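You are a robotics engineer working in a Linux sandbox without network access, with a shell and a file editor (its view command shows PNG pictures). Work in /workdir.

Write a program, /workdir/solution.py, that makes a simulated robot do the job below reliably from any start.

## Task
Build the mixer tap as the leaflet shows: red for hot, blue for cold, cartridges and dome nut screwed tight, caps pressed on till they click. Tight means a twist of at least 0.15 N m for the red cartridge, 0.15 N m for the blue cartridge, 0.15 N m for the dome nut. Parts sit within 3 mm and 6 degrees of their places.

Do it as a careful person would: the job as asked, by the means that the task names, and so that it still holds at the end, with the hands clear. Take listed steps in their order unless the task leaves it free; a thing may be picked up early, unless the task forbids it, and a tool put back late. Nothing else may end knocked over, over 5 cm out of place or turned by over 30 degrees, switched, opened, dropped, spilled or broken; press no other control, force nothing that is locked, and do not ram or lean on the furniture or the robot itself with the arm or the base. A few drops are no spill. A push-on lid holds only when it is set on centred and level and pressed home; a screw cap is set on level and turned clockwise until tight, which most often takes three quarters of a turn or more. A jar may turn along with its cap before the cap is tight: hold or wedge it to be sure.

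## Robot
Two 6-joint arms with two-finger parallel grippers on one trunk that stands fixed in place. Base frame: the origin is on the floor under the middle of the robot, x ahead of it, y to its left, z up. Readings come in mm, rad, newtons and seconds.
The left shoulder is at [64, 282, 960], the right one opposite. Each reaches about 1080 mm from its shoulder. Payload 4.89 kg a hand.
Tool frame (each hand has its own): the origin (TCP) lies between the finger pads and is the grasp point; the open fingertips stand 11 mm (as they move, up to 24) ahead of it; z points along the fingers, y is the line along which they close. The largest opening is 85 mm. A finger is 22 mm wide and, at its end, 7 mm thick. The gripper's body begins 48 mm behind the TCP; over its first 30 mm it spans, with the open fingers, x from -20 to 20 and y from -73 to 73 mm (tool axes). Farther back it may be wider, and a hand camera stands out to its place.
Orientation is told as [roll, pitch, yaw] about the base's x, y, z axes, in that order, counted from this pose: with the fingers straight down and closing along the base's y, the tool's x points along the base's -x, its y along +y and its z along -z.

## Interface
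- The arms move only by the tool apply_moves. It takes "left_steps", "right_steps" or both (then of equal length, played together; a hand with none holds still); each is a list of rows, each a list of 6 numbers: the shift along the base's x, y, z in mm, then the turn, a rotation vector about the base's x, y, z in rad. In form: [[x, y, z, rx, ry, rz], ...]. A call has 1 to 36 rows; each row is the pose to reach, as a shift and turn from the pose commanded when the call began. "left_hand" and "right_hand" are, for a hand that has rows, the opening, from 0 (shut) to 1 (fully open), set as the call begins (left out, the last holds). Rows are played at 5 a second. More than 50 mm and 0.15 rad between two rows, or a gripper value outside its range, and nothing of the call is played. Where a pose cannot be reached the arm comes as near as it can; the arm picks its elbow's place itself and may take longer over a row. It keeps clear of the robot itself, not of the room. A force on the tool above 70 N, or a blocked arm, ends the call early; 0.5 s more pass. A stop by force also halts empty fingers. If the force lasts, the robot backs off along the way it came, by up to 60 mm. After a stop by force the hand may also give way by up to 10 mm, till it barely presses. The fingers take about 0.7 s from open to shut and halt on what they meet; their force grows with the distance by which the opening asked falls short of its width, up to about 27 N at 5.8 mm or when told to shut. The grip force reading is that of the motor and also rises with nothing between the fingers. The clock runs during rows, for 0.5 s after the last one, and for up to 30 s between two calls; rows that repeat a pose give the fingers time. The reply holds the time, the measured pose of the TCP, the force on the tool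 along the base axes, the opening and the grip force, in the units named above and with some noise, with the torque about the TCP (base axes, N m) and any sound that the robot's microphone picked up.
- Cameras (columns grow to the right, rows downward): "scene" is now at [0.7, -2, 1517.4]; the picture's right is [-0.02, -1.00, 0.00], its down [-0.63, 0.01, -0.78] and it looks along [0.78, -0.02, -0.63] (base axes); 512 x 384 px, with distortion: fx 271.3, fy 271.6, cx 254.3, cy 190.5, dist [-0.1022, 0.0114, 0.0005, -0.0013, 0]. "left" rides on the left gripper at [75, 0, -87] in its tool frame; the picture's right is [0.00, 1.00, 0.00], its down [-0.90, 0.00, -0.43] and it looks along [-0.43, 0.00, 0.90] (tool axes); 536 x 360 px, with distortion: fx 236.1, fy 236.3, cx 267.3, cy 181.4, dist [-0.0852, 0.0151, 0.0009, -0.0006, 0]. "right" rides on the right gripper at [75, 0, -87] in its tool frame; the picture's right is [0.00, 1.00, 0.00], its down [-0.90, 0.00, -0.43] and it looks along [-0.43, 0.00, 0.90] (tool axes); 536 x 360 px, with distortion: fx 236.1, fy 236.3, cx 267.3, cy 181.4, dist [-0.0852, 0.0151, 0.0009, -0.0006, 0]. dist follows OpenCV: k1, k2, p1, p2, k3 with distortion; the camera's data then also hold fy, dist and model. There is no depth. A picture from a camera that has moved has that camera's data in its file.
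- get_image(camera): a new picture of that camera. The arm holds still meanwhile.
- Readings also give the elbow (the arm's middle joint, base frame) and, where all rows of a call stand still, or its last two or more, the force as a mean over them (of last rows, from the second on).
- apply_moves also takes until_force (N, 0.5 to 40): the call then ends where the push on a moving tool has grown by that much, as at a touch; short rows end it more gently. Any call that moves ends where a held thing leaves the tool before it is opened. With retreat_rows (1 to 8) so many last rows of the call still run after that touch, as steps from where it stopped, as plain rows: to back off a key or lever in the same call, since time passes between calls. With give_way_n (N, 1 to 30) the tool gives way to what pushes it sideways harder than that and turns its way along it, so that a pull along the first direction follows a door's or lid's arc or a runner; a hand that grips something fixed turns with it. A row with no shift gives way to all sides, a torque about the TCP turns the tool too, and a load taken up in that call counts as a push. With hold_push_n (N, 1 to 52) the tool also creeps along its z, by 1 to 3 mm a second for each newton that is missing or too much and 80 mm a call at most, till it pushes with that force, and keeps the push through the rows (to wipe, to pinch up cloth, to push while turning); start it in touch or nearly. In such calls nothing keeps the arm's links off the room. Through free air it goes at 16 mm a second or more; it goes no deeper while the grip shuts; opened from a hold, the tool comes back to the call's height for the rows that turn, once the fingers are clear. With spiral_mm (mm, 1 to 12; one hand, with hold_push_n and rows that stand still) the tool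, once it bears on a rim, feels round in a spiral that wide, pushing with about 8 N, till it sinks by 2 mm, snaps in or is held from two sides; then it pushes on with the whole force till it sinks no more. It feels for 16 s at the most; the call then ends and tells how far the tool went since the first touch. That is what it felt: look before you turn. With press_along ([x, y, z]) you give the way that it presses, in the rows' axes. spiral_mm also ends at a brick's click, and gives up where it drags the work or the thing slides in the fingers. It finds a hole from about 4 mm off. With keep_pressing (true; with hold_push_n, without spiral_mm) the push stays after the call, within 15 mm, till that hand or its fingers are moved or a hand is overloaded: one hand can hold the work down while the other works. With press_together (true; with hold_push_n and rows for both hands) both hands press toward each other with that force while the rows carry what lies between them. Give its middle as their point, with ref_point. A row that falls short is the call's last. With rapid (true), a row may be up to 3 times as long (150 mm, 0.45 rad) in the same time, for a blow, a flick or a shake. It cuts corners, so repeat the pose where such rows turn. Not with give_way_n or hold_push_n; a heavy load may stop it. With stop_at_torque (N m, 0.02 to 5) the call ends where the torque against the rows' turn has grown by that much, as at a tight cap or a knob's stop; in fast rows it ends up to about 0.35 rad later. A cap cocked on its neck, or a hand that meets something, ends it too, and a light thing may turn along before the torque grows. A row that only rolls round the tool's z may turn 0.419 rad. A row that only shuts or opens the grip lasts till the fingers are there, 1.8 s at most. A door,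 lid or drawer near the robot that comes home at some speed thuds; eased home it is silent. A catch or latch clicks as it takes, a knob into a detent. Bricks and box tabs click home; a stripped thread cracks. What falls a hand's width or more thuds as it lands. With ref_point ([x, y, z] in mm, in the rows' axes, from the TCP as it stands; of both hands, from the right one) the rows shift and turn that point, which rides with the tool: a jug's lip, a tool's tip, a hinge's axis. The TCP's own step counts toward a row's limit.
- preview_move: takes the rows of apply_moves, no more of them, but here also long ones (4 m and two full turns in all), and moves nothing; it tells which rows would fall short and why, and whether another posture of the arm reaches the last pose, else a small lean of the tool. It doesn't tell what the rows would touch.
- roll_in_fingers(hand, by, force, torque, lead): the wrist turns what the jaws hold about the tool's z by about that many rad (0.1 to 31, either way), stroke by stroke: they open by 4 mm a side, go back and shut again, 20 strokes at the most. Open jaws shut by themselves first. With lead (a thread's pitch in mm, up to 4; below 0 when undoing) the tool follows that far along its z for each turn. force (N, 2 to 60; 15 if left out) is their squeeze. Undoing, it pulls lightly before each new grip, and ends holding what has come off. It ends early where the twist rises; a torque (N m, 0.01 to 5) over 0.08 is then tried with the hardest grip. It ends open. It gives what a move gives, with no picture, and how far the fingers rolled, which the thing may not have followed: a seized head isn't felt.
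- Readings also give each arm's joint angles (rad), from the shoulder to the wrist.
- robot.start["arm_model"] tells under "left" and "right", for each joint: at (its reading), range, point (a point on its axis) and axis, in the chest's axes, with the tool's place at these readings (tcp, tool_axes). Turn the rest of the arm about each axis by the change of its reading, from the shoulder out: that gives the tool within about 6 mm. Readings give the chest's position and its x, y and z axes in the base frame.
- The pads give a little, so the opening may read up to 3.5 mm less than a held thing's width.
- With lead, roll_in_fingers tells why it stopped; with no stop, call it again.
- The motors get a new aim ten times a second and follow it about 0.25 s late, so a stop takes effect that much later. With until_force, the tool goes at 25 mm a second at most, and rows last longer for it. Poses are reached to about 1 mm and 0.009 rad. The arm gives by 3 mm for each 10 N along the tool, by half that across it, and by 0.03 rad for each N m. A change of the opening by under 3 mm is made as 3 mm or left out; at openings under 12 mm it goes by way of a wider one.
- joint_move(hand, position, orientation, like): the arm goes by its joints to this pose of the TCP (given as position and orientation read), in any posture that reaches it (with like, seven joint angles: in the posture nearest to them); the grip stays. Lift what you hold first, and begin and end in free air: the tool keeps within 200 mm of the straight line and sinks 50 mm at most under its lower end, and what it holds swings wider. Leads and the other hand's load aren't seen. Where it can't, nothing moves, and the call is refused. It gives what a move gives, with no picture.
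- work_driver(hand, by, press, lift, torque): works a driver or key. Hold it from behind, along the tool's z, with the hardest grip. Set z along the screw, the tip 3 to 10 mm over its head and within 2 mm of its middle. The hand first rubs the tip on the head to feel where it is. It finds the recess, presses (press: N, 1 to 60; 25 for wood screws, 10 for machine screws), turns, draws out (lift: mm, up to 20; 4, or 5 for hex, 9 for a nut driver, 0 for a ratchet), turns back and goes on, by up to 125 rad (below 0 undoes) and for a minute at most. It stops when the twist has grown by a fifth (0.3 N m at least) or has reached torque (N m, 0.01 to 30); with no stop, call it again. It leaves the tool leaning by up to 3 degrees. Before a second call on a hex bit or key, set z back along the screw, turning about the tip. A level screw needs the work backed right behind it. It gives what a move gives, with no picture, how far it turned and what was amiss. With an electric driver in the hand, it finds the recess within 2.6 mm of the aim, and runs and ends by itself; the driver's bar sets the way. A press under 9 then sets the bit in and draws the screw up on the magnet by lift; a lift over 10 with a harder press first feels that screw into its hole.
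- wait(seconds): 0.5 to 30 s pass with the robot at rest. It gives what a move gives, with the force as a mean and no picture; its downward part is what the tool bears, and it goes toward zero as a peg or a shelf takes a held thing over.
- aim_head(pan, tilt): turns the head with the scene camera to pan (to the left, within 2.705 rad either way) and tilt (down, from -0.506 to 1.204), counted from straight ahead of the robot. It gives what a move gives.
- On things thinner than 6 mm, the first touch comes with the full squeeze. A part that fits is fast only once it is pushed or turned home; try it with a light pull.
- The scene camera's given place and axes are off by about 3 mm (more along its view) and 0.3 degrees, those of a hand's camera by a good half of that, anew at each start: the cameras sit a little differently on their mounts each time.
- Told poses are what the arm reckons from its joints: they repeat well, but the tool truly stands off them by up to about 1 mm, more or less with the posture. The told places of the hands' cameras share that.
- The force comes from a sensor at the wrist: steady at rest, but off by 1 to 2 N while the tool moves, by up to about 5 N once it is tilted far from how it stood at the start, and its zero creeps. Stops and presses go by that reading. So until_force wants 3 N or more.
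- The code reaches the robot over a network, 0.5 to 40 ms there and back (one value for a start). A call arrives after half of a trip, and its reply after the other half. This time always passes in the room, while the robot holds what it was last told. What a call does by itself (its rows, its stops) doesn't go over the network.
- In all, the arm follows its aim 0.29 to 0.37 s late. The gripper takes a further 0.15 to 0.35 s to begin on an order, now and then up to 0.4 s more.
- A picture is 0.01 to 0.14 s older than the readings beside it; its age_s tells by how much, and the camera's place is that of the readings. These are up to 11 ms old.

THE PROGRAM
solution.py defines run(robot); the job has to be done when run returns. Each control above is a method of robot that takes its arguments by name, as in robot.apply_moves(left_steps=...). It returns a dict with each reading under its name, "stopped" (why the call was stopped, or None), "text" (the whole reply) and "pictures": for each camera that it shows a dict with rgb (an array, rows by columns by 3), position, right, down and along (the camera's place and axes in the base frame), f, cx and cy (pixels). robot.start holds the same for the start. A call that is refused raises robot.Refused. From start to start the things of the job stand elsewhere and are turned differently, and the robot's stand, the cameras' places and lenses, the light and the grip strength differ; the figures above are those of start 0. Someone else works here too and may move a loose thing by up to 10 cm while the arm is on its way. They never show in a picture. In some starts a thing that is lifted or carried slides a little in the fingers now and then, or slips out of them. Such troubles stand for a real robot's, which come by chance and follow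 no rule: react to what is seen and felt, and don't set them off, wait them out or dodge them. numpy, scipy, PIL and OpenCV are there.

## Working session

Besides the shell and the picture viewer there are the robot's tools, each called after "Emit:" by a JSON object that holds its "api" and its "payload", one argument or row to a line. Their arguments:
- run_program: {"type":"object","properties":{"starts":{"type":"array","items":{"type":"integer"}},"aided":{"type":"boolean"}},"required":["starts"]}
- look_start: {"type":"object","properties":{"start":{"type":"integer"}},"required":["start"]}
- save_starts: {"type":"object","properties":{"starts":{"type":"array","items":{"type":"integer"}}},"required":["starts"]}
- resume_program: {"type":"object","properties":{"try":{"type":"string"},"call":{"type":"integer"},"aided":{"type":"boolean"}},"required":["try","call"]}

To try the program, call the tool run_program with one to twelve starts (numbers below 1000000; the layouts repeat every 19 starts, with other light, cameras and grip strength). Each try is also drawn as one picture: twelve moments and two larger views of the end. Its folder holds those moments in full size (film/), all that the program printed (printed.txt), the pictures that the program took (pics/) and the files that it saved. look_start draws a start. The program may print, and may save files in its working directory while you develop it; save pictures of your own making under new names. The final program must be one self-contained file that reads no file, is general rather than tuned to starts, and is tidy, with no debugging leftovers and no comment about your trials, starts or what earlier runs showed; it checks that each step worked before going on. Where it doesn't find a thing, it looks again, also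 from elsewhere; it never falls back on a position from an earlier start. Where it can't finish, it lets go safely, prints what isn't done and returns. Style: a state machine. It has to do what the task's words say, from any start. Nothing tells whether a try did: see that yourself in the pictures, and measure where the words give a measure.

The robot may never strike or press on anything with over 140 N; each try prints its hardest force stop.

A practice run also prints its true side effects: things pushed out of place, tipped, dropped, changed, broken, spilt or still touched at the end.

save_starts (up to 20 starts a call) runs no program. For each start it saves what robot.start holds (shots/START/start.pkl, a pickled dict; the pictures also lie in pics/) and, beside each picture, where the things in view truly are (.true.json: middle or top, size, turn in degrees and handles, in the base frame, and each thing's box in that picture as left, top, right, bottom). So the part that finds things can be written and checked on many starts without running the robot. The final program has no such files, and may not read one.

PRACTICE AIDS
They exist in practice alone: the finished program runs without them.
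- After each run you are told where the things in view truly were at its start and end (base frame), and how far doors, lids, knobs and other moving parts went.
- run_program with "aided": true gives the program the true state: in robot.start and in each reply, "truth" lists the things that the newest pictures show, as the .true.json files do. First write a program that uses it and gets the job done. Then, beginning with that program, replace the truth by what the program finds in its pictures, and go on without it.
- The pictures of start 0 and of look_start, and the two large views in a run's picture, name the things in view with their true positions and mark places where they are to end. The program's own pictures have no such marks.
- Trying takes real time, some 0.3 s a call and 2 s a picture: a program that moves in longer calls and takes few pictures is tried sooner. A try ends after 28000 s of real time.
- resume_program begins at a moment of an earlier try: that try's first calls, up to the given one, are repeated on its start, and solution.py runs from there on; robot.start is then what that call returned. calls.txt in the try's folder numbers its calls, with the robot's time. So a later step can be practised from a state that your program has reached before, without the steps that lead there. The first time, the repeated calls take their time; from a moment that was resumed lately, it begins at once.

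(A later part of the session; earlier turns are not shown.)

```bash
cd /workdir && cat src/e_tumbled.py src/e_wspout.py
```

```text
# ---------------------------------------------------------------- finding a part that has fallen


def is_bright(rgb, ground):
    return is_grey(rgb, ground) & (lift(rgb, ground) > 0.1)


class Shape(namedtuple("Shape", "contour paint painted waist least flutes", defaults=(0,))):
    """A part as a turned shape.

    Its contour of (radius, height) runs from the hole in its foot to that in its top. Painted and waist are the
    heights between which it has its paint and can be gripped; least is the least score of a match. Flutes run
    along its widest stretch.
    """

    @property
    def middle(self):
        return np.mean(self.painted)

    def radius(self, height):
        radii, heights = np.array(self.contour)[1:-1].T
        return np.interp(height, heights, radii)

    def underside(self, axes):
        """How far it reaches down from its middle, for each of some ways that its axis points."""
        radii, heights = np.array(self.contour).T
        return (np.hypot(axes[:, :1], axes[:, 1:2]) * radii - axes[:, 2:] * (heights - self.middle)).max(1)

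    def depth(self, axes):
        """How far its surface lies straight under its middle."""
        x, y, z = axes.T
        return 1 / np.maximum(np.hypot(x, y) / self.radius(self.middle), abs(z) / self.middle)


CARTRIDGE_CONTOUR = ((0, 0), (10, 0), (10, 10.5), (14, 10.5), (14, 19), (10.6, 19), (10.6, 28),
                     (4, 28), (4, 65), (0, 65))
CAP_CONTOUR = ((4.7, 0), (9.5, 0), (9.6, 11.2), (0, 13))
SHAPES = {
    SEAL: Shape(((4.3, 0), (9.4, 0.7), (9.4, 7.3), (4.3, 8)), is_black, (0, 8), (2, 6), 0.3),
    RED_CARTRIDGE: Shape(CARTRIDGE_CONTOUR, is_red, (19.5, 28), (11, 18), 0.28),
    BLUE_CARTRIDGE: Shape(CARTRIDGE_CONTOUR, is_blue, (19.5, 28), (11, 18), 0.28),
    COVER: Shape(((16.5, 0), (22, 0), (19.8, 26.5), (5.2, 28)), is_bright, (0, 28), (2, 16), 0.24),
    HANDLE: Shape(((6, 0), (18, 0), (23.3, 10.7), (21, 20.7), (4.7, 22.2)), is_cream, (0, 22), (9, 13), 0.3),
    RED_CAP: Shape(CAP_CONTOUR, is_red, (0, 13), (1, 10), 0.33),
    BLUE_CAP: Shape(CAP_CONTOUR, is_blue, (0, 13), (1, 10), 0.33),
    RING: Shape(((10.6, 0), (17.8, 0), (17.8, 5), (10.6, 5)), is_white, (0, 5), (1, 4), 0.4),
    SPOUT: Shape(((11.8, 0), (17.6, 0), (17.6, 36), (11.8, 36)), is_greyish, (0, 36), (28, 34), 0.28),
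    NUT: Shape(((5, 0), (16.3, 0), (16.3, 14), (12.8, 17.7), (0, 22)), is_bright, (0, 22), (2, 12), 0.21, flutes=12),
}
SLANTS = np.radians(np.arange(0, 181, 3))

# A part in any attitude; its axis points from its foot to its top. The spout's whole turn is told as well.
Fallen = namedtuple("Fallen", "score middle axis turn", defaults=(None,))


def evenly(items, weights, count):
    """So many of some items, picked at even steps of their summed weights."""
    sums = np.cumsum(weights)
    return items[np.searchsorted(sums, (np.arange(count) + 0.5) / count * sums[-1])]


def aspect(shape, slant):
    """What a shape shows to an eye that is slanted from its axis towards x.

    Gives dashes along its edges and spots of its paint, both from its middle, and the edges' whole length.
    """
    eye, corners = np.array([math.sin(slant), 0.0, math.cos(slant)]), np.array(shape.contour, float)
    runs = [np.linspace(a, b, math.ceil(math.dist(a, b)), endpoint=False) for a, b in zip(corners, corners[1:])]
    contour = np.vstack([*runs, corners[-1]])
    spokes = np.array([heading(a) for a in np.linspace(0, 2 * math.pi, 73)])
    net = contour[:, None, :1] * spokes + contour[:, None, 1:] * UP
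    knots, upward = net[:-1, :-1], net[1:, :-1]
    facing = np.cross(net[:-1, 1:] - upward, net[1:, 1:] - knots) @ eye
    front, creased = np.pad(facing > 0, ((1, 1), (0, 0))), (contour[:, None] == corners).all(-1).any(-1)
    fluted = (contour[1:, :1] == corners[:, 0].max()) & (np.arange(72) * shape.flutes % 72 < shape.flutes)
    dashes = np.vstack([np.stack([net[:, :-1], net[:, 1:]], -2)[creased[:, None] & (front[1:] | front[:-1])],
                        np.stack([knots, upward], -2)[(facing > 0) != (np.roll(facing > 0, 1, axis=1) & ~fluted)]])

    def in_sight(points):
        x, y, z = np.moveaxis(points[..., None, :] + np.arange(2, 60, 2)[:, None] * eye, -1, 0)
        return (np.hypot(x, y) > np.interp(z, corners[1:-1, 1], corners[1:-1, 0], 0, 0) - 0.8).all(-1)

    lengths = np.linalg.norm(np.cross(dashes[:, 1] - dashes[:, 0], eye), axis=-1) * in_sight(dashes.mean(1))
    areas = facing.clip(0) * ((abs(knots[..., 2] - shape.middle) <= np.ptp(shape.painted) / 2) * in_sight(knots) + 1e-9)
    spots = evenly(knots.reshape(-1, 3), areas.ravel(), 20)
    return evenly(dashes, lengths, 72) - shape.middle * UP, spots - shape.middle * UP, lengths.sum()


class Hunter:
    """Finds one kind of part, in any attitude, in several pictures of one spot. It leaves out some known columns."""

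    lever = 10.0    # the shift that counts as much as a unit change of attitude

    def __init__(self, kind, views, room, known=()):
        self.shape, self.room = SHAPES[kind], room
        self.radius = self.shape.radius(self.shape.middle)
        self.dashes, self.spots, self.lengths = map(np.array, zip(*(aspect(self.shape, slant) for slant in SLANTS)))
        self.finders = [Finder(view, 0, [(x, y, radius + 1.5, top) for x, y, radius, top in known]) for view in views]
        self.paints = [self.paint_map(finder) for finder in self.finders]
        self.random = np.random.default_rng(0)

    def blurred(self, picture, view, radii):
        return cv2.GaussianBlur(picture, (0, 0), radii * self.radius * view.picture["f"] / view.eye[2])

    def paint_map(self, finder):
        """Where a picture has the part's colour, unless all around has it too."""
        rgb = finder.view.rgb
        ground = np.float32(cv2.medianBlur(np.uint8(rgb.clip(0, 255)), 75))
        paint = self.shape.paint(rgb, ground) * finder.slopes[1::ZOOM, 1::ZOOM, 3]
        return paint - self.blurred(paint, finder.view, 2.0)

    def likeness(self, middles, axes):
        """How well the part matches each picture, in each of some poses."""
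        scores = []
        for finder, paint in zip(self.finders, self.paints):
            sight = unit(finder.view.eye - middles)
            side = unit(np.cross(axes, sight))
            frames = np.stack([np.cross(side, axes), side, axes], 1)
            slants = np.round(np.arccos((sight * axes).sum(1).clip(-1, 1)) / SLANTS[1]).astype(int)
            ends = finder.view.project(middles[:, None] + self.dashes[slants].reshape(len(axes), -1, 3) @ frames)
            agreement = finder.agreement((ends[:, ::2] + ends[:, 1::2]) / 2, ends[:, ::2] - ends[:, 1::2], 0.25)
            painted = sampled(paint, finder.view.project(middles[:, None] + self.spots[slants] @ frames), 0.0)
            weight = self.lengths[slants] / self.lengths.mean()
            scores.append(0.08 + (agreement - 0.08) * weight + 0.25 * painted.mean(1))
        return np.array(scores)

    def score(self, middles, axes):
        """How well the part matches in each of some poses, less a penalty for sinking in or for hovering."""
        sunk = self.room.skyline(middles) + self.shape.depth(axes) - 2 - middles[:, 2]
        hovering = middles[:, 2] - self.shape.underside(axes) - self.room.ground(middles, self.radius) - 2
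        penalty = 0.1 * sunk.clip(0) + 0.01 * hovering.clip(0, 6) + ~self.room.holds(middles, 0.6 * self.radius)
        return self.likeness(middles, axes).sum(0) / max(len(self.finders), 3) + 0.005 * axes[:, 2] - penalty

    def anneal(self, middles, axes, spread):
        """The best pose that is bred from some, by ever smaller random steps."""
        scores = self.score(middles, axes)
        while spread > 0.15:
            best = np.argsort(-scores)[:math.ceil(8 * spread)]
            parents = self.random.choice(best, 400)
            steps = self.random.normal(size=(2, 400, axes.shape[1])) * self.random.uniform(0, spread, (2, 400, 1))
            bred = middles[parents] + steps[0, :, :3], unit(axes[parents] + steps[1] / self.lever)
            middles, axes = np.vstack([middles[best], bred[0]]), np.vstack([axes[best], bred[1]])
            scores, spread = np.r_[scores[best], self.score(*bred)], 0.8 * spread
        return Fallen(scores.max(), middles[scores.argmax()], axes[scores.argmax()])

    def guesses(self, site, axes):
        """Poses near a point; half of them rest on the ground."""
        middles = site + self.random.normal(size=axes.shape) * 0.3 * self.radius
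        middles[:, 2] = np.where(np.arange(len(axes)) % 2, self.room.ground(middles) + self.shape.underside(axes),
                                 np.maximum(middles[:, 2], self.room.skyline(middles) + self.shape.depth(axes)))
        return middles, axes

    def fit(self, site):
        """The best match near a point: of a part that lies anyhow, the other way round, on its foot or on its top."""
        match = self.anneal(*self.guesses(site, unit(self.random.normal(size=(3000, 3)))), 4.0)
        others = [self.anneal(*self.guesses(near, np.tile(axis, (800, 1))), 1.5)
                  for near, axis in ((match.middle, -match.axis), (site, UP), (site, -UP))]
        return max(match, *others, key=lambda fallen: fallen.score)

    def sites(self, centre):
        """The points around centre at which the part could rest and all pictures show much of its paint."""
        grid, heights, shares = level_grid(at_height(centre, 0), 170, 3.0), np.arange(4, 130, 4)[:, None, None], []
        for finder, paint in zip(self.finders, self.paints):
            blurred = self.blurred(paint, finder.view, 0.6)
            shares.append([sampled(blurred, finder.view.project(grid + height * UP), 0.0) for height in heights])
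        skyline = self.room.skyline(grid)
        lowest = skyline + min(self.radius, self.shape.middle) - 3
        highest = ndimage.maximum_filter(skyline, int(self.radius / 2)) + 1.4 * self.radius + 8
        resting = (heights > lowest) & (heights < highest) & self.room.holds(grid, 0.7 * self.radius)
        sites = []
        for layer, row, column in peaks((np.mean(shares, axis=0) + np.min(shares, axis=0)) * resting, 3, 0.1, 300):
            site = at_height(grid[row, column], heights.flat[layer])
            if all(math.dist(site, other) > self.radius for other in sites):
                sites.append(site)
        return sites[:10]

    def matches(self, centre):
        """The matches around centre that are worth a closer look, best first."""
        found = [fallen for fallen in map(self.fit, self.sites(centre)) if fallen.score > 0.85 * self.shape.least]
        return sorted(found, key=lambda fallen: -fallen.score)

# ---------------------------------------------------------------- standing a part up again


STEEPEST_TILT = math.radians(-60)
PAD_SPOTS = [(across, depth) for across in range(-9, 10, 3) for depth in range(0, 13, 2)]
# Ways to come round a fallen part: the slack, by how much the fingertips may come to rest on something, and the cost.
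SQUEEZES = ((16, 0.0, 0), (9, 0.0, 5), (7, 2.5, 15))

# A grip on a fallen part: its middle lies at hold. With the tilt end it can be let go at this height over the ground.
Righting = namedtuple("Righting", "cost width pose hold end height")


def rightings(kind, fallen):
    """The grips across a fallen part's axis, each with the tilt that stands it up best, and those that only move it."""
    shape, period = SHAPES[kind], math.pi if kind in (SEAL, RING) else 2 * math.pi
    totter = 0.6 * math.atan2(shape.contour[1][0], shape.middle)
    for yaw in ANY_YAW:
        skew = abs(fallen.axis @ heading(yaw + math.pi / 2))
        lean = math.atan2(fallen.axis @ heading(yaw), fallen.axis[2])
        for tilt in TILTS:
            if skew < 0.2:
                ends = np.arange(STEEPEST_TILT, TILTS.max(), 0.05)
                left = abs(wrap(lean + tilt - ends, period))
                costs = np.minimum(10 * (left / totter) ** 2, 20 + 20 * left) + 3 * ends ** 2 + 20 * skew
                cost, end, width, waist = costs.min(), ends[costs.argmin()], kind.width, shape.waist
            elif skew > 0.97 and kind.height < 30:
                cost, end, width, waist = 90, 0.0, kind.height, (shape.middle,) * 2
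            else:
                break
            axis, down = fallen.axis @ Pose(None, yaw, tilt).axes, -Pose(None, 0.0, end).axes[2]
            line = (np.linspace(*waist, 9) - shape.middle)[:, None] * axis
            height = shape.underside((Pose(None, 0.0, end).axes @ axis)[None])[0]
            for across, depth in PAD_SPOTS:
                hold = np.array([across, 0.0, tip_length(width) - depth]) - line[4]
                x, _, z = (hold + line).T
                inside = np.minimum(FINGER_HALF_WIDTH - abs(x), tip_length(width) - z)
                fall = max(0.0, 0.5 - height + (tip_edge(width, end) - hold) @ down)
                if inside[4] >= 2 and fall < 6:
                    yield Righting(cost + 5 * tilt ** 2 + fall - 1.5 * inside.clip(-2, 5).mean(), width,
                                   holding(fallen.middle, hold, yaw, tilt), hold, end, height + fall)


def setting_pose(arm, kind, righting, room):
    """The pose that sets a fallen part down on a clear spot in a tray; None where there is none.

    A hand that leans far points away from the robot, so that its wrist hangs out over the worktop's edge.
    """
    spots = [(tray.at + along * heading(tray.yaw) + across * heading(tray.yaw + math.pi / 2), TRAY_DEPTH / 2 - across)
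             for tray in room.trays for along in range(-90, 91, 15) for across in range(65, -16, -16)]
    spots = [(spot, min(room.gap(spot[None]) - kind.width / 2, edge / 2, 30)) for spot, edge in spots]
    yaws = ANY_YAW[np.cos(ANY_YAW) < -0.8] if righting.end < TILTS.min() else ANY_YAW[::3]
    for spot, gap in sorted(spots, key=lambda pair: apart(pair[0], righting.pose.at) / 30 - pair[1]):
        if gap > 10:
            middle = spot + righting.height * UP
            cost, pose = best_pose(arm, kind.opening, middle, righting.hold, yaws, righting.end, room, 170.0)
            if cost < math.inf:
                return pose
    return None


def plan_righting(arms, kind, fallen, room):
    """How to take a fallen part and set it down upright, or as nearly so as one turn of the wrist allows."""
    ways = sorted(((righting.cost + cost, righting, slack, rest) for righting in rightings(kind, fallen)
                   for slack, rest, cost in SQUEEZES), key=lambda way: way[0])
    roomier = room._replace(back=room.back + LEAFLET_DOUBT)
    options = ((cost + pose_cost(arm, righting.pose, closing_points(righting.width, slack) - rest * UP,
                                 roomier if rest else room, 100.0), arm, righting, slack)
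               for cost, righting, slack, rest in ways for arm in arms)
    options = islice((option for option in options if option[0] < math.inf), 150)
    for cost, arm, righting, slack in sorted(options, key=lambda option: option[0])[::5]:
        placing = setting_pose(arm, kind, righting, room)
        if placing is not None:
            part = Part(replace(kind, width=righting.width, slack=slack), fallen.middle)
            return Grasp(cost, arm, part, righting.hold, righting.pose, placing, False)
    return Grasp(math.inf)

# ---------------------------------------------------------------- a spout that has fallen


# The spout's own axes start in the middle of its hub; x points along its arm and z to its top.
ARM_BENDS = np.array([(18, 0, -1), (38, 0, 2), (108, 0, 39), (116, 0, 41), (124, 0, 38), (141.5, 0, 16)])
ARM_COURSE = np.array([np.interp(np.linspace(18, 141.5, 40), ARM_BENDS[:, 0], along) for along in ARM_BENDS.T]).T
ARM_MIDDLE, ARM_WAY = np.array([70.0, 0.0, 19.0]), unit(np.array([1.0, 0.0, TUBE_SLOPE]))
ARM = replace(SPOUT, width=2 * TUBE_RADIUS)
STANDING_PITCH = math.radians(13.5)     # when it stands free on its hub and its outlet
GUESSES = 4000


class SpoutHunter(Hunter):
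    """Finds the spout. While it searches, a pose is told by the middle of the arm and a quaternion."""

    lever = 60.0

    def score(self, middles, turns):
        turns = Rotation.from_quat(turns).as_matrix()
        hubs = middles - turns @ ARM_MIDDLE
        courses = hubs[:, None] + ARM_COURSE @ turns.transpose(0, 2, 1)
        scores = self.likeness(hubs, turns[..., 2]) + [
            finder.edge_score(tube_lines(courses, finder.view.eye))
            + 0.25 * sampled(paint, finder.view.project(courses), 0.0).mean(1)
            for finder, paint in zip(self.finders, self.paints)]
        sunk = (self.room.ground(courses) + TUBE_RADIUS - 3 - courses[..., 2]).max(1)
        return scores.sum(0) / max(2 * len(scores), 6) - 0.025 * sunk.clip(0) - ~self.room.holds(hubs, 10)

    def swung(self, point, pivots):
        """Poses with the arm about level, in which points of the spout lie near a point."""
        angles = self.random.uniform((-math.pi, -0.2, -math.pi), (math.pi, 0.5, math.pi), (GUESSES, 3))
        turns = Rotation.from_euler("xyz", angles)
        return point + 3 * self.random.normal(size=(GUESSES, 3)) + turns.apply(ARM_MIDDLE - pivots), turns.as_quat()

    def slid(self, match):
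        """Poses in which the arm runs along the same line as in a match, one way or the other."""
        turn, (rolls, shifts) = Rotation.from_quat(match.axis), self.random.uniform(-1, 1, (2, GUESSES, 1)) * ARM_WAY
        flips = Rotation.from_euler("y", self.random.choice((0, math.pi), (GUESSES, 1)))
        middles = match.middle + turn.apply(50 * shifts) + self.random.normal(size=(GUESSES, 3))
        return middles, (turn * Rotation.from_rotvec(math.pi * rolls) * flips).as_quat()

    def fit(self, site):
        """The best match that has its hub or its arm near a point."""
        pivots = self.random.choice(np.vstack([ARM_COURSE, np.zeros((20, 3))]), GUESSES)
        best = self.anneal(*self.swung(site, pivots), 4.0)
        for keep_hub in (False, True, False, True, False):
            hub = best.middle - Rotation.from_quat(best.axis).apply(ARM_MIDDLE)
            other = self.anneal(*(self.swung(hub, 0) if keep_hub else self.slid(best)), 3.5)
            best = max(best, other, key=lambda match: match.score)
        turn = Rotation.from_quat(best.axis)
        return Fallen(best.score, best.middle - turn.apply(ARM_MIDDLE), turn.apply(UP), turn)


def leaning_spout(fallen):
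    """A fallen spout as a part that leans."""
    yaw = fallen.turn.as_euler("xyz")[2]
    lean = (fallen.turn * Rotation.from_euler("z", -yaw)).as_matrix()
    return Part(SPOUT, fallen.middle - SHAPES[SPOUT].middle * fallen.axis, yaw, fallen.score, lean)


def arm_grips(arms, fallen, room):
    """The ways to take a fallen spout by the straight stretch of its arm."""
    way, points = fallen.turn.apply(ARM_WAY), closing_points(ARM.width, ARM.slack)
    yaws, banks = math.atan2(way[1], way[0]) + np.array([0, math.pi]), np.radians(np.arange(-30, 31, 5))
    for arm, along, yaw, tilt, bank in product(arms, range(-15, 26, 10), yaws, np.radians((0, 15, 30)), banks):
        spot = Pose(fallen.middle + fallen.turn.apply(ARM_MIDDLE) + along * way, yaw, tilt, bank)
        pose = spot._replace(at=spot.carries((5 - tip_length(ARM.width)) * UP))
        cost = pose_cost(arm, pose, points, room, 100.0) + 10 * tilt
        if cost < math.inf:
            yield Grasp(cost, arm, Part(ARM, fallen.middle), (fallen.middle - pose.at) @ pose.axes, pose, None, False)


def standing_places(room):
    """The clear stretches in the trays on which the spout could stand, as its hub's place and its yaw."""
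    for tray, across, along, turn in product(room.trays, (65, 45, 0), (-20, 20), (0, math.pi)):
        way = heading(tray.yaw + turn)
        hub = tray.at + across * heading(tray.yaw + math.pi / 2) + (along - ARM_MIDDLE[0]) * way
        if room.gap(hub + ARM_COURSE[:, :1] * way) > 20 and room.gap(hub[None]) > 30:
            yield hub, tray.yaw + turn


def plan_spout_righting(arms, fallen, room):
    """How to take the spout by its arm and set it down, with as little of its roll left as may be.

    A hand that leans far points away from the robot, so that its wrist hangs out over the worktop's edge.
    """
    grips, points = list(arm_grips(arms, fallen, room)), hand_points(ARM.opening)
    roll = fallen.turn.as_euler("xyz")[0]
    for left in (*np.arange(0, roll, math.copysign(0.1, roll)), roll):
        best = Grasp(math.inf)
        for hub, yaw in standing_places(room):
            goal = Rotation.from_euler("xyz", (left, STANDING_PITCH, yaw))
            turn, height = (goal * fallen.turn.inv()).as_matrix(), SHAPES[SPOUT].underside(goal.apply([UP]))[0]
            for grip in grips:
                pose = grip.pose.turned(fallen.middle, turn)
                pose = pose._replace(at=pose.at + hub + height * UP - fallen.middle)
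                if pose.axes[0, 2] > -0.4 and abs(pose.bank) < -STEEPEST_TILT:
                    cost = grip.cost + pose_cost(grip.arm, pose, points, room, 170.0) + apart(hub, fallen.middle) / 30
                    best = min(best, grip._replace(cost=cost, placing=pose), key=lambda grasp: grasp.cost)
        if best.arm is not None:
            break
    return best
```

```bash
cd /workdir && sed -n 1,380p src/f_job.py
```

```text
# ---------------------------------------------------------------- the job


MOST_SETBACKS = 12
MOST_TRIES = 2
MOST_STROKES = 60
HEIGHT_TOLERANCE = 2.5
HEADING_TOLERANCE = math.radians(2.5)
SNUG_TWIST, TIGHT_TWIST = 0.13, 0.26
CAP_PUSH = 20.0
SWINGS = (0.0, 0.4, -0.4, 0.8, -0.8, 1.3, -1.3)


class State(Enum):
    LOCATE = auto()
    CALIBRATE = auto()
    SURVEY = auto()
    CHOOSE = auto()
    SEARCH = auto()
    SIGHT = auto()
    APPROACH = auto()
    GRIP = auto()
    CARRY = auto()
    LOWER = auto()
    SEAT = auto()
    CLICK = auto()
    START_THREAD = auto()
    SCREW = auto()
    RELEASE = auto()
    CHECK = auto()
    RETAKE = auto()
    SQUARE = auto()
    ALIGN = auto()
    ADVANCE = auto()
    DROPPED = auto()
    HUNT = auto()
    INSPECT = auto()
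    FETCH = auto()
    STAND_UP = auto()
    RECOVER = auto()
    GIVE_UP = auto()
    END = auto()


class Job:
    """The state machine. Each state is the method of its name, which gives the next state."""

    def __init__(self, robot):
        self.robot = robot
        self.arms = [Arm(robot, "left"), Arm(robot, "right")]
        self.body = None
        self.trays = []
        self.loose = []         # the parts that lie about
        self.stands = []        # columns for what the parts rested on at first
        self.done = 0           # steps of the leaflet
        self.begin_step()

    def begin_step(self):
        self.setbacks = 0
        self.blocks = []        # columns for what the fingers have met
        self.tried = []         # where the hand has gone for the part
        self.hunted = []        # the spots at which it has been looked for as a fallen part
        self.leads = []         # where it may lie
        self.mistaken = []      # where it only seemed to lie
        self.fallen = None      # how it lies
        self.grasp = None
        self.hold = None        # where the held part's foot lies in the tool's axes
        self.turned = 0.0       # the held part's yaw from the tool's
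        self.last_seen = None
        self.placed = False     # whether the part may be on the tap
        self.fastened = False   # whether it has clicked or come tight
        self.level = 0.0        # its foot's height on the tap
        self.yaw = 0.0          # its yaw there

    def run(self):
        state = State.LOCATE
        while state is not State.END:
            try:
                state = getattr(self, state.name.lower())()
            except (Trouble, self.robot.Refused, ArithmeticError, ValueError) as trouble:
                remedy = State.DROPPED if isinstance(trouble, Slipped) and self.hold is not None else State.RECOVER
                state = State.END if state is State.GIVE_UP else self.setback(trouble, remedy)

    def setback(self, reason, remedy):
        print(f"Step {self.done + 1}, {self.kind.name}: {reason}")
        self.setbacks += 1
        return remedy if self.setbacks <= MOST_SETBACKS else State.GIVE_UP

    # -- what is where

    @property
    def step(self):
        return LEAFLET[self.done]

    @property
    def kind(self):
        return self.step.kind

    @property
    def target(self):
        """Where the hand takes the present part's foot."""
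        return self.body.point(self.step.place, self.step.seat + self.kind.short)

    @property
    def foot(self):
        """Where the held part's foot is."""
        return self.arm.position + self.arm.axes @ self.hold

    def tap_columns(self, steps):
        parts = [Part(step.kind, self.body.point(step.place, step.seat), self.body.front) for step in LEAFLET[:steps]]
        return self.body.columns() + [column for part in parts for column in part.columns()]

    def room(self, without=None):
        loose = [column for part in self.loose if part is not without for column in part.columns()]
        columns = self.tap_columns(self.done + self.placed) + self.stands + self.blocks + loose
        back = np.mean([slab.at[0] for slab in self.trays or [self.body.plate]]) + LEAFLET_FOOT
        return Room(columns, self.body.plate, self.trays, back)

    def tap_alone(self):
        return self.room()._replace(columns=self.tap_columns(self.done + self.placed))

    def around_target(self):
        return self.room().only(lambda column: apart(column, self.target) > 5)

    def beside_target(self):
        """What stands to either side of the present place, which leaves out the spout's arm."""
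        return self.room().only(lambda column: abs((at_height(column, 0) - self.target) @ heading(self.body.yaw)) > 5)

    @property
    def clear(self):
        """The height above which nothing stands."""
        return max(column[3] for column in self.room().columns) + 12

    def aloft(self, pose):
        hanging = 0.0 if self.hold is None else -(pose.axes @ self.hold)[2]
        return pose.level_with(self.clear + max(hanging, 36.0))

    def riding(self):
        """Points of the fingers and of what they hold, in the tool's axes."""
        points = [finger_points(self.arm.opening)]
        if self.hold is not None:
            axes = Pose(None, 0.0, self.grasp.placing.tilt).axes
            points += [self.hold + (offset * heading(self.turned) + radius * heading(a) + height * UP) @ axes
                       for offset, radius, top in self.kind.columns for a in np.arange(0, 6.2, 0.4)
                       for height in np.linspace(top - 20 if offset else 0, top, 4)]
        return np.vstack(points)

    def tries(self, point):
        return sum(apart(point, spot) < 10 for spot in self.tried)

    def candidates(self):
        return [part for part in self.loose if part.kind is self.kind and self.tries(part.foot) < MOST_TRIES]

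    def spots(self):
        """Where to look for a part: where it was last, at the trays, round the tap and along the worktop."""
        plate = self.body.point(POST, 0, PLATE_MIDDLE)
        row = [plate + (0, across, 0) for across in (0, 150, 300, 450, -150, -300, -450)]
        return [self.last_seen] * (self.last_seen is not None) + [tray.at for tray in self.trays] + row

    def unhunted(self):
        return [spot for spot in self.spots() if all(apart(spot, old) > 40 for old in self.hunted)]

    def hunter(self, views, known=()):
        return (SpoutHunter if self.kind is SPOUT else Hunter)(self.kind, views, self.room(), known)

    def placing_pose(self):
        yaws = placing_yaws(self.kind, self.body, self.turned)
        cost, pose = best_pose(self.arm, self.kind.opening, self.target, self.hold, yaws, self.grasp.placing.tilt,
                               self.around_target(), self.step.mouth + 8 - self.target[2])
        if cost == math.inf:
            raise Trouble("the hand can't bring it to its place")
        return pose

    def fetching_grasp(self):
        """How to take the fallen part. A spout that only leans can go straight to the tap."""
        arms, fallen, room = self.arms, self.fallen, self.room()
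        if self.kind is not SPOUT:
            return plan_righting(arms, self.kind, fallen, room)
        direct = plan_grasp(arms, leaning_spout(fallen), self.body, self.target, room, self.clear)
        return direct if direct.arm is not None and fallen.axis[2] > 0.8 else plan_spout_righting(arms, fallen, room)

    # -- moves

    def use(self, arm):
        for other in self.arms:
            if other is not arm:
                other.park()
        self.arm = arm

    def rise(self):
        above = self.aloft(self.arm.pose)
        if self.arm.position[2] < above.at[2] - 3:
            self.arm.travel(above, stride=20)

    def fly(self, goal, **options):
        """Rises clear of everything and goes to a pose up there."""
        self.rise()
        self.arm.travel(goal, **options)

    def swing(self, axis, hold, last, tilt, lead, **options):
        """Swings the hand about a part's axis to the yaw last. Gives whether it was stopped and how far it turned."""
        arm = self.arm
        first = arm.unwound(arm.pose)
        path = [holding(at_height(axis, max(axis[2] + lead * (yaw - first), self.step.seat)), hold, yaw, tilt)
                for yaw in np.linspace(first, last, int(abs(last - first) / 0.005) + 2)[1:]]
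        stopped = arm.follow(path, **options)
        return stopped, first - arm.unwound(arm.pose)

    def take(self, hold):
        """Notes that the fingers hold the part, so that where it has been looked for no longer counts."""
        self.hold, self.tried, self.hunted, self.mistaken = hold, [], [], []

    def note_blocks(self):
        """Notes that the fingertips have met something."""
        opening = self.arm.opening
        tips = np.array([(0, side * (opening / 2 + 3), tip_length(opening)) for side in (-1, 1)])
        self.blocks += [(x, y, 1, z + 3) for x, y, z in self.arm.pose.carries(tips)]

    def check_hold(self):
        if self.arm.opening < self.kind.width - 6:
            raise Slipped("it slipped out of the fingers")

    def let_go(self):
        self.last_seen, self.yaw = self.foot, self.arm.pose.yaw + self.turned
        self.placed, self.hold = self.grasp.for_tap and apart(self.foot, self.target) < 50, None
        self.arm.set_fingers(self.grasp.part.kind.width + self.kind.slack)

    def free_hand(self):
        """Leaves what the hand holds on the tap, or else where it came from."""
        arm = self.arm
        if self.hold is not None:
            if apart(self.foot, self.target) > 8 or self.foot[2] > self.step.mouth:
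                self.fly(self.aloft(self.grasp.pose))
                arm.feel(self.grasp.pose.raised(-3), 3.0, 5)
            self.let_go()
        elif self.body is not None and arm.position[2] < self.clear + 30:
            arm.set_fingers(max(arm.opening, self.kind.opening))

    # -- measurements

    def measure_body(self, near):
        """Measures the body with the working hand, from as near to a pose as it can. Tells whether that worked."""
        tried = []
        for pose in dot_lookouts(self.arm, self.aloft(near), self.body, self.riding(), self.tap_alone(), SWINGS):
            if all(apart(pose.at, other.at) + 100 * abs(pose.yaw - other.yaw) > 60 for other in tried):
                tried.append(pose)
                self.fly(pose)
                view = self.arm.look()
                pixels = dot_pixels(view, self.body)
                body = None if pixels is None else fit_body(view, pixels, self.body)
                if body is not None:
                    self.body = body
                    return True
                if len(tried) == 5:
                    break
        return False

    def touch(self, pose, opening, force):
        """Comes down with the fingertips towards a pose. Gives how far above it they are stopped."""
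        arm = self.arm
        self.fly(self.aloft(pose), opening=opening)
        if not arm.feel(pose.raised(10), 5.0, 5):
            arm.feel(pose.raised(-9 - 0.3 * force), 1.0, force)
        excess = arm.position[2] - pose.at[2]
        self.rise()
        return excess

    def look_down(self, point, swing=0.0):
        """Looks down on a spot with the hand on that side."""
        self.use(max(self.arms, key=lambda arm: arm.sign * point[1]))
        self.fly(overhead(self.arm, point, 200, swing), opening=0)
        return self.arm.look()

    def look_round(self, point):
        """Looks closely at a point from all sides, with the hand on that side."""
        self.use(max(self.arms, key=lambda arm: arm.sign * point[1]))
        views = []
        for pose in close_lookouts(self.arm, point, self.room()):
            self.fly(pose.level_with(max(pose.at[2], self.clear + 50)), opening=0)
            self.arm.travel(pose, stride=20)
            views.append(self.arm.look())
        return views

    def note_parts(self, view):
        """Brings the list of loose parts up to date with a new picture."""
        finder = Finder(view, self.arm.opening, self.tap_columns(self.done))
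        seen = [part for part in finder.parts(self.body)
                if part.kind.stand or all(apart(part.foot, stand) > stand[2] for stand in self.stands)]
        for old in self.loose:
            twin = next((new for new in seen if apart(new.foot, old.foot) < 15), None)
            if twin is None and (not finder.would_show(old) or finder.find_again(old, 3)):
                seen.append(old)
            elif twin is not None and twin.kind is not old.kind:
                outranks = list(LOOKS).index(old.kind) < list(LOOKS).index(twin.kind) and finder.find_again(old, 3)
                if outranks or not finder.would_show(twin):
                    seen[seen.index(twin)] = old
        self.loose = seen

    def spout_heading(self):
        hub = self.body.point(POST, next(step.seat for step in LEAFLET if step.kind is SPOUT))
        for swing in SWINGS[:5]:
            self.fly(overhead(self.arm, hub + 50 * heading(self.body.front), self.clear + 70, swing), opening=0)
            yaw, score = Finder(self.arm.look(), 0).best_yaw(SPOUT, hub)
            if score > LOOKS[SPOUT].least:
                return hub, yaw
        raise Trouble("the spout's arm can't be seen")

    # -- states

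    def locate(self):
        """Finds the body and the trays with the head's camera."""
        for arm in self.arms:
            arm.park()
        for pan in (0.0, 0.35, -0.35):
            self.robot.aim_head(pan=pan, tilt=0.7)
            scene = View(self.robot.get_image(camera="scene")["pictures"]["scene"], USUAL_WORKTOP)
            body, self.trays = find_body(scene), find_trays(scene) or self.trays
            if body is not None:
                self.body = body
                break
        if self.body is None:
            return self.setback("the mixer body can't be found", State.GIVE_UP)
        return State.CALIBRATE

    def calibrate(self):
        """Finds how a hand's camera sits, and how high the worktop is for that arm."""
        arm = next((arm for arm in self.arms if not arm.calibrated), None)
        if arm is None:
            return State.CHECK if self.placed else State.SURVEY
        self.use(arm)
        middle = at_height(self.body.dots().mean(0), 165)
        bearing = arm.posture(Pose(middle, 0.0, 0.0))[2]
        shots = []
        for yaw in bearing + np.array([-2.5, -1.25, 0.0, 1.25, 2.5]):
            near = Pose(middle + 40 * heading(yaw), yaw, 0.0)
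            pose = next(dot_lookouts(arm, near, self.body, finger_points(0), self.tap_alone(), SWINGS[:3]), None)
            if pose is not None:
                self.fly(pose, opening=0)
                view = arm.look()
                pixels = dot_pixels(view, self.body)
                if pixels is not None:
                    shots.append((view.picture, pixels))
        if len(shots) < 3:
            raise Trouble("the body's dots can't be seen")
        _, body, worktop, misfit = fit_mount(shots, self.body, arm.worktop, 30.0)
        if misfit > 0.6 + 0.1 * self.setbacks:
            raise Trouble("the pictures of the body don't agree")
        self.body = body
        arm.set_worktop(worktop)
        excess = self.touch(touching_pose(arm, body.point(POST, PLATE_TOP, 80), 0, ANY_YAW, self.room()), 0, 4)
        if abs(excess) > 8:
            raise Trouble("the plate is not felt where it was seen")
        arm.set_worktop(worktop + excess)
        arm.mount, self.body, _, _ = fit_mount(shots, body, arm.worktop, 0.01)
        arm.gains = colour_gains([View(picture, arm.worktop, arm.mount) for picture, _ in shots], self.body)
        arm.calibrated = True
        return State.CALIBRATE

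    def survey(self):
        self.trays.sort(key=lambda tray: -self.arm.sign * tray.at[1])
        for index, tray in enumerate(self.trays):
            view = self.look_down(tray.at)
            self.trays[index] = fit_tray(view, tray)
            self.note_parts(view)
        self.stands = self.stands or [column for part in self.loose for column in part.columns(part.kind.stand)]
        return State.CHOOSE

    def choose(self):
        """Picks out a part for this step, rather a clear match in a tray than a doubtful one beside it."""
        grasps = [plan_grasp(self.arms, part, self.body, self.target, self.room(part), self.clear)
                  for part in self.candidates()]
        if not grasps:
            return State.SEARCH
        self.grasp = min(grasps, key=lambda grasp: grasp.cost + 40 * (grasp.part.foot[2] == 0) - 30 * grasp.part.score)
        if self.grasp.arm is None:
            self.blocks, self.last_seen = [], self.grasp.part.foot
            self.tried.append(self.last_seen)
            return self.setback("no hand can take it", State.HUNT)
```

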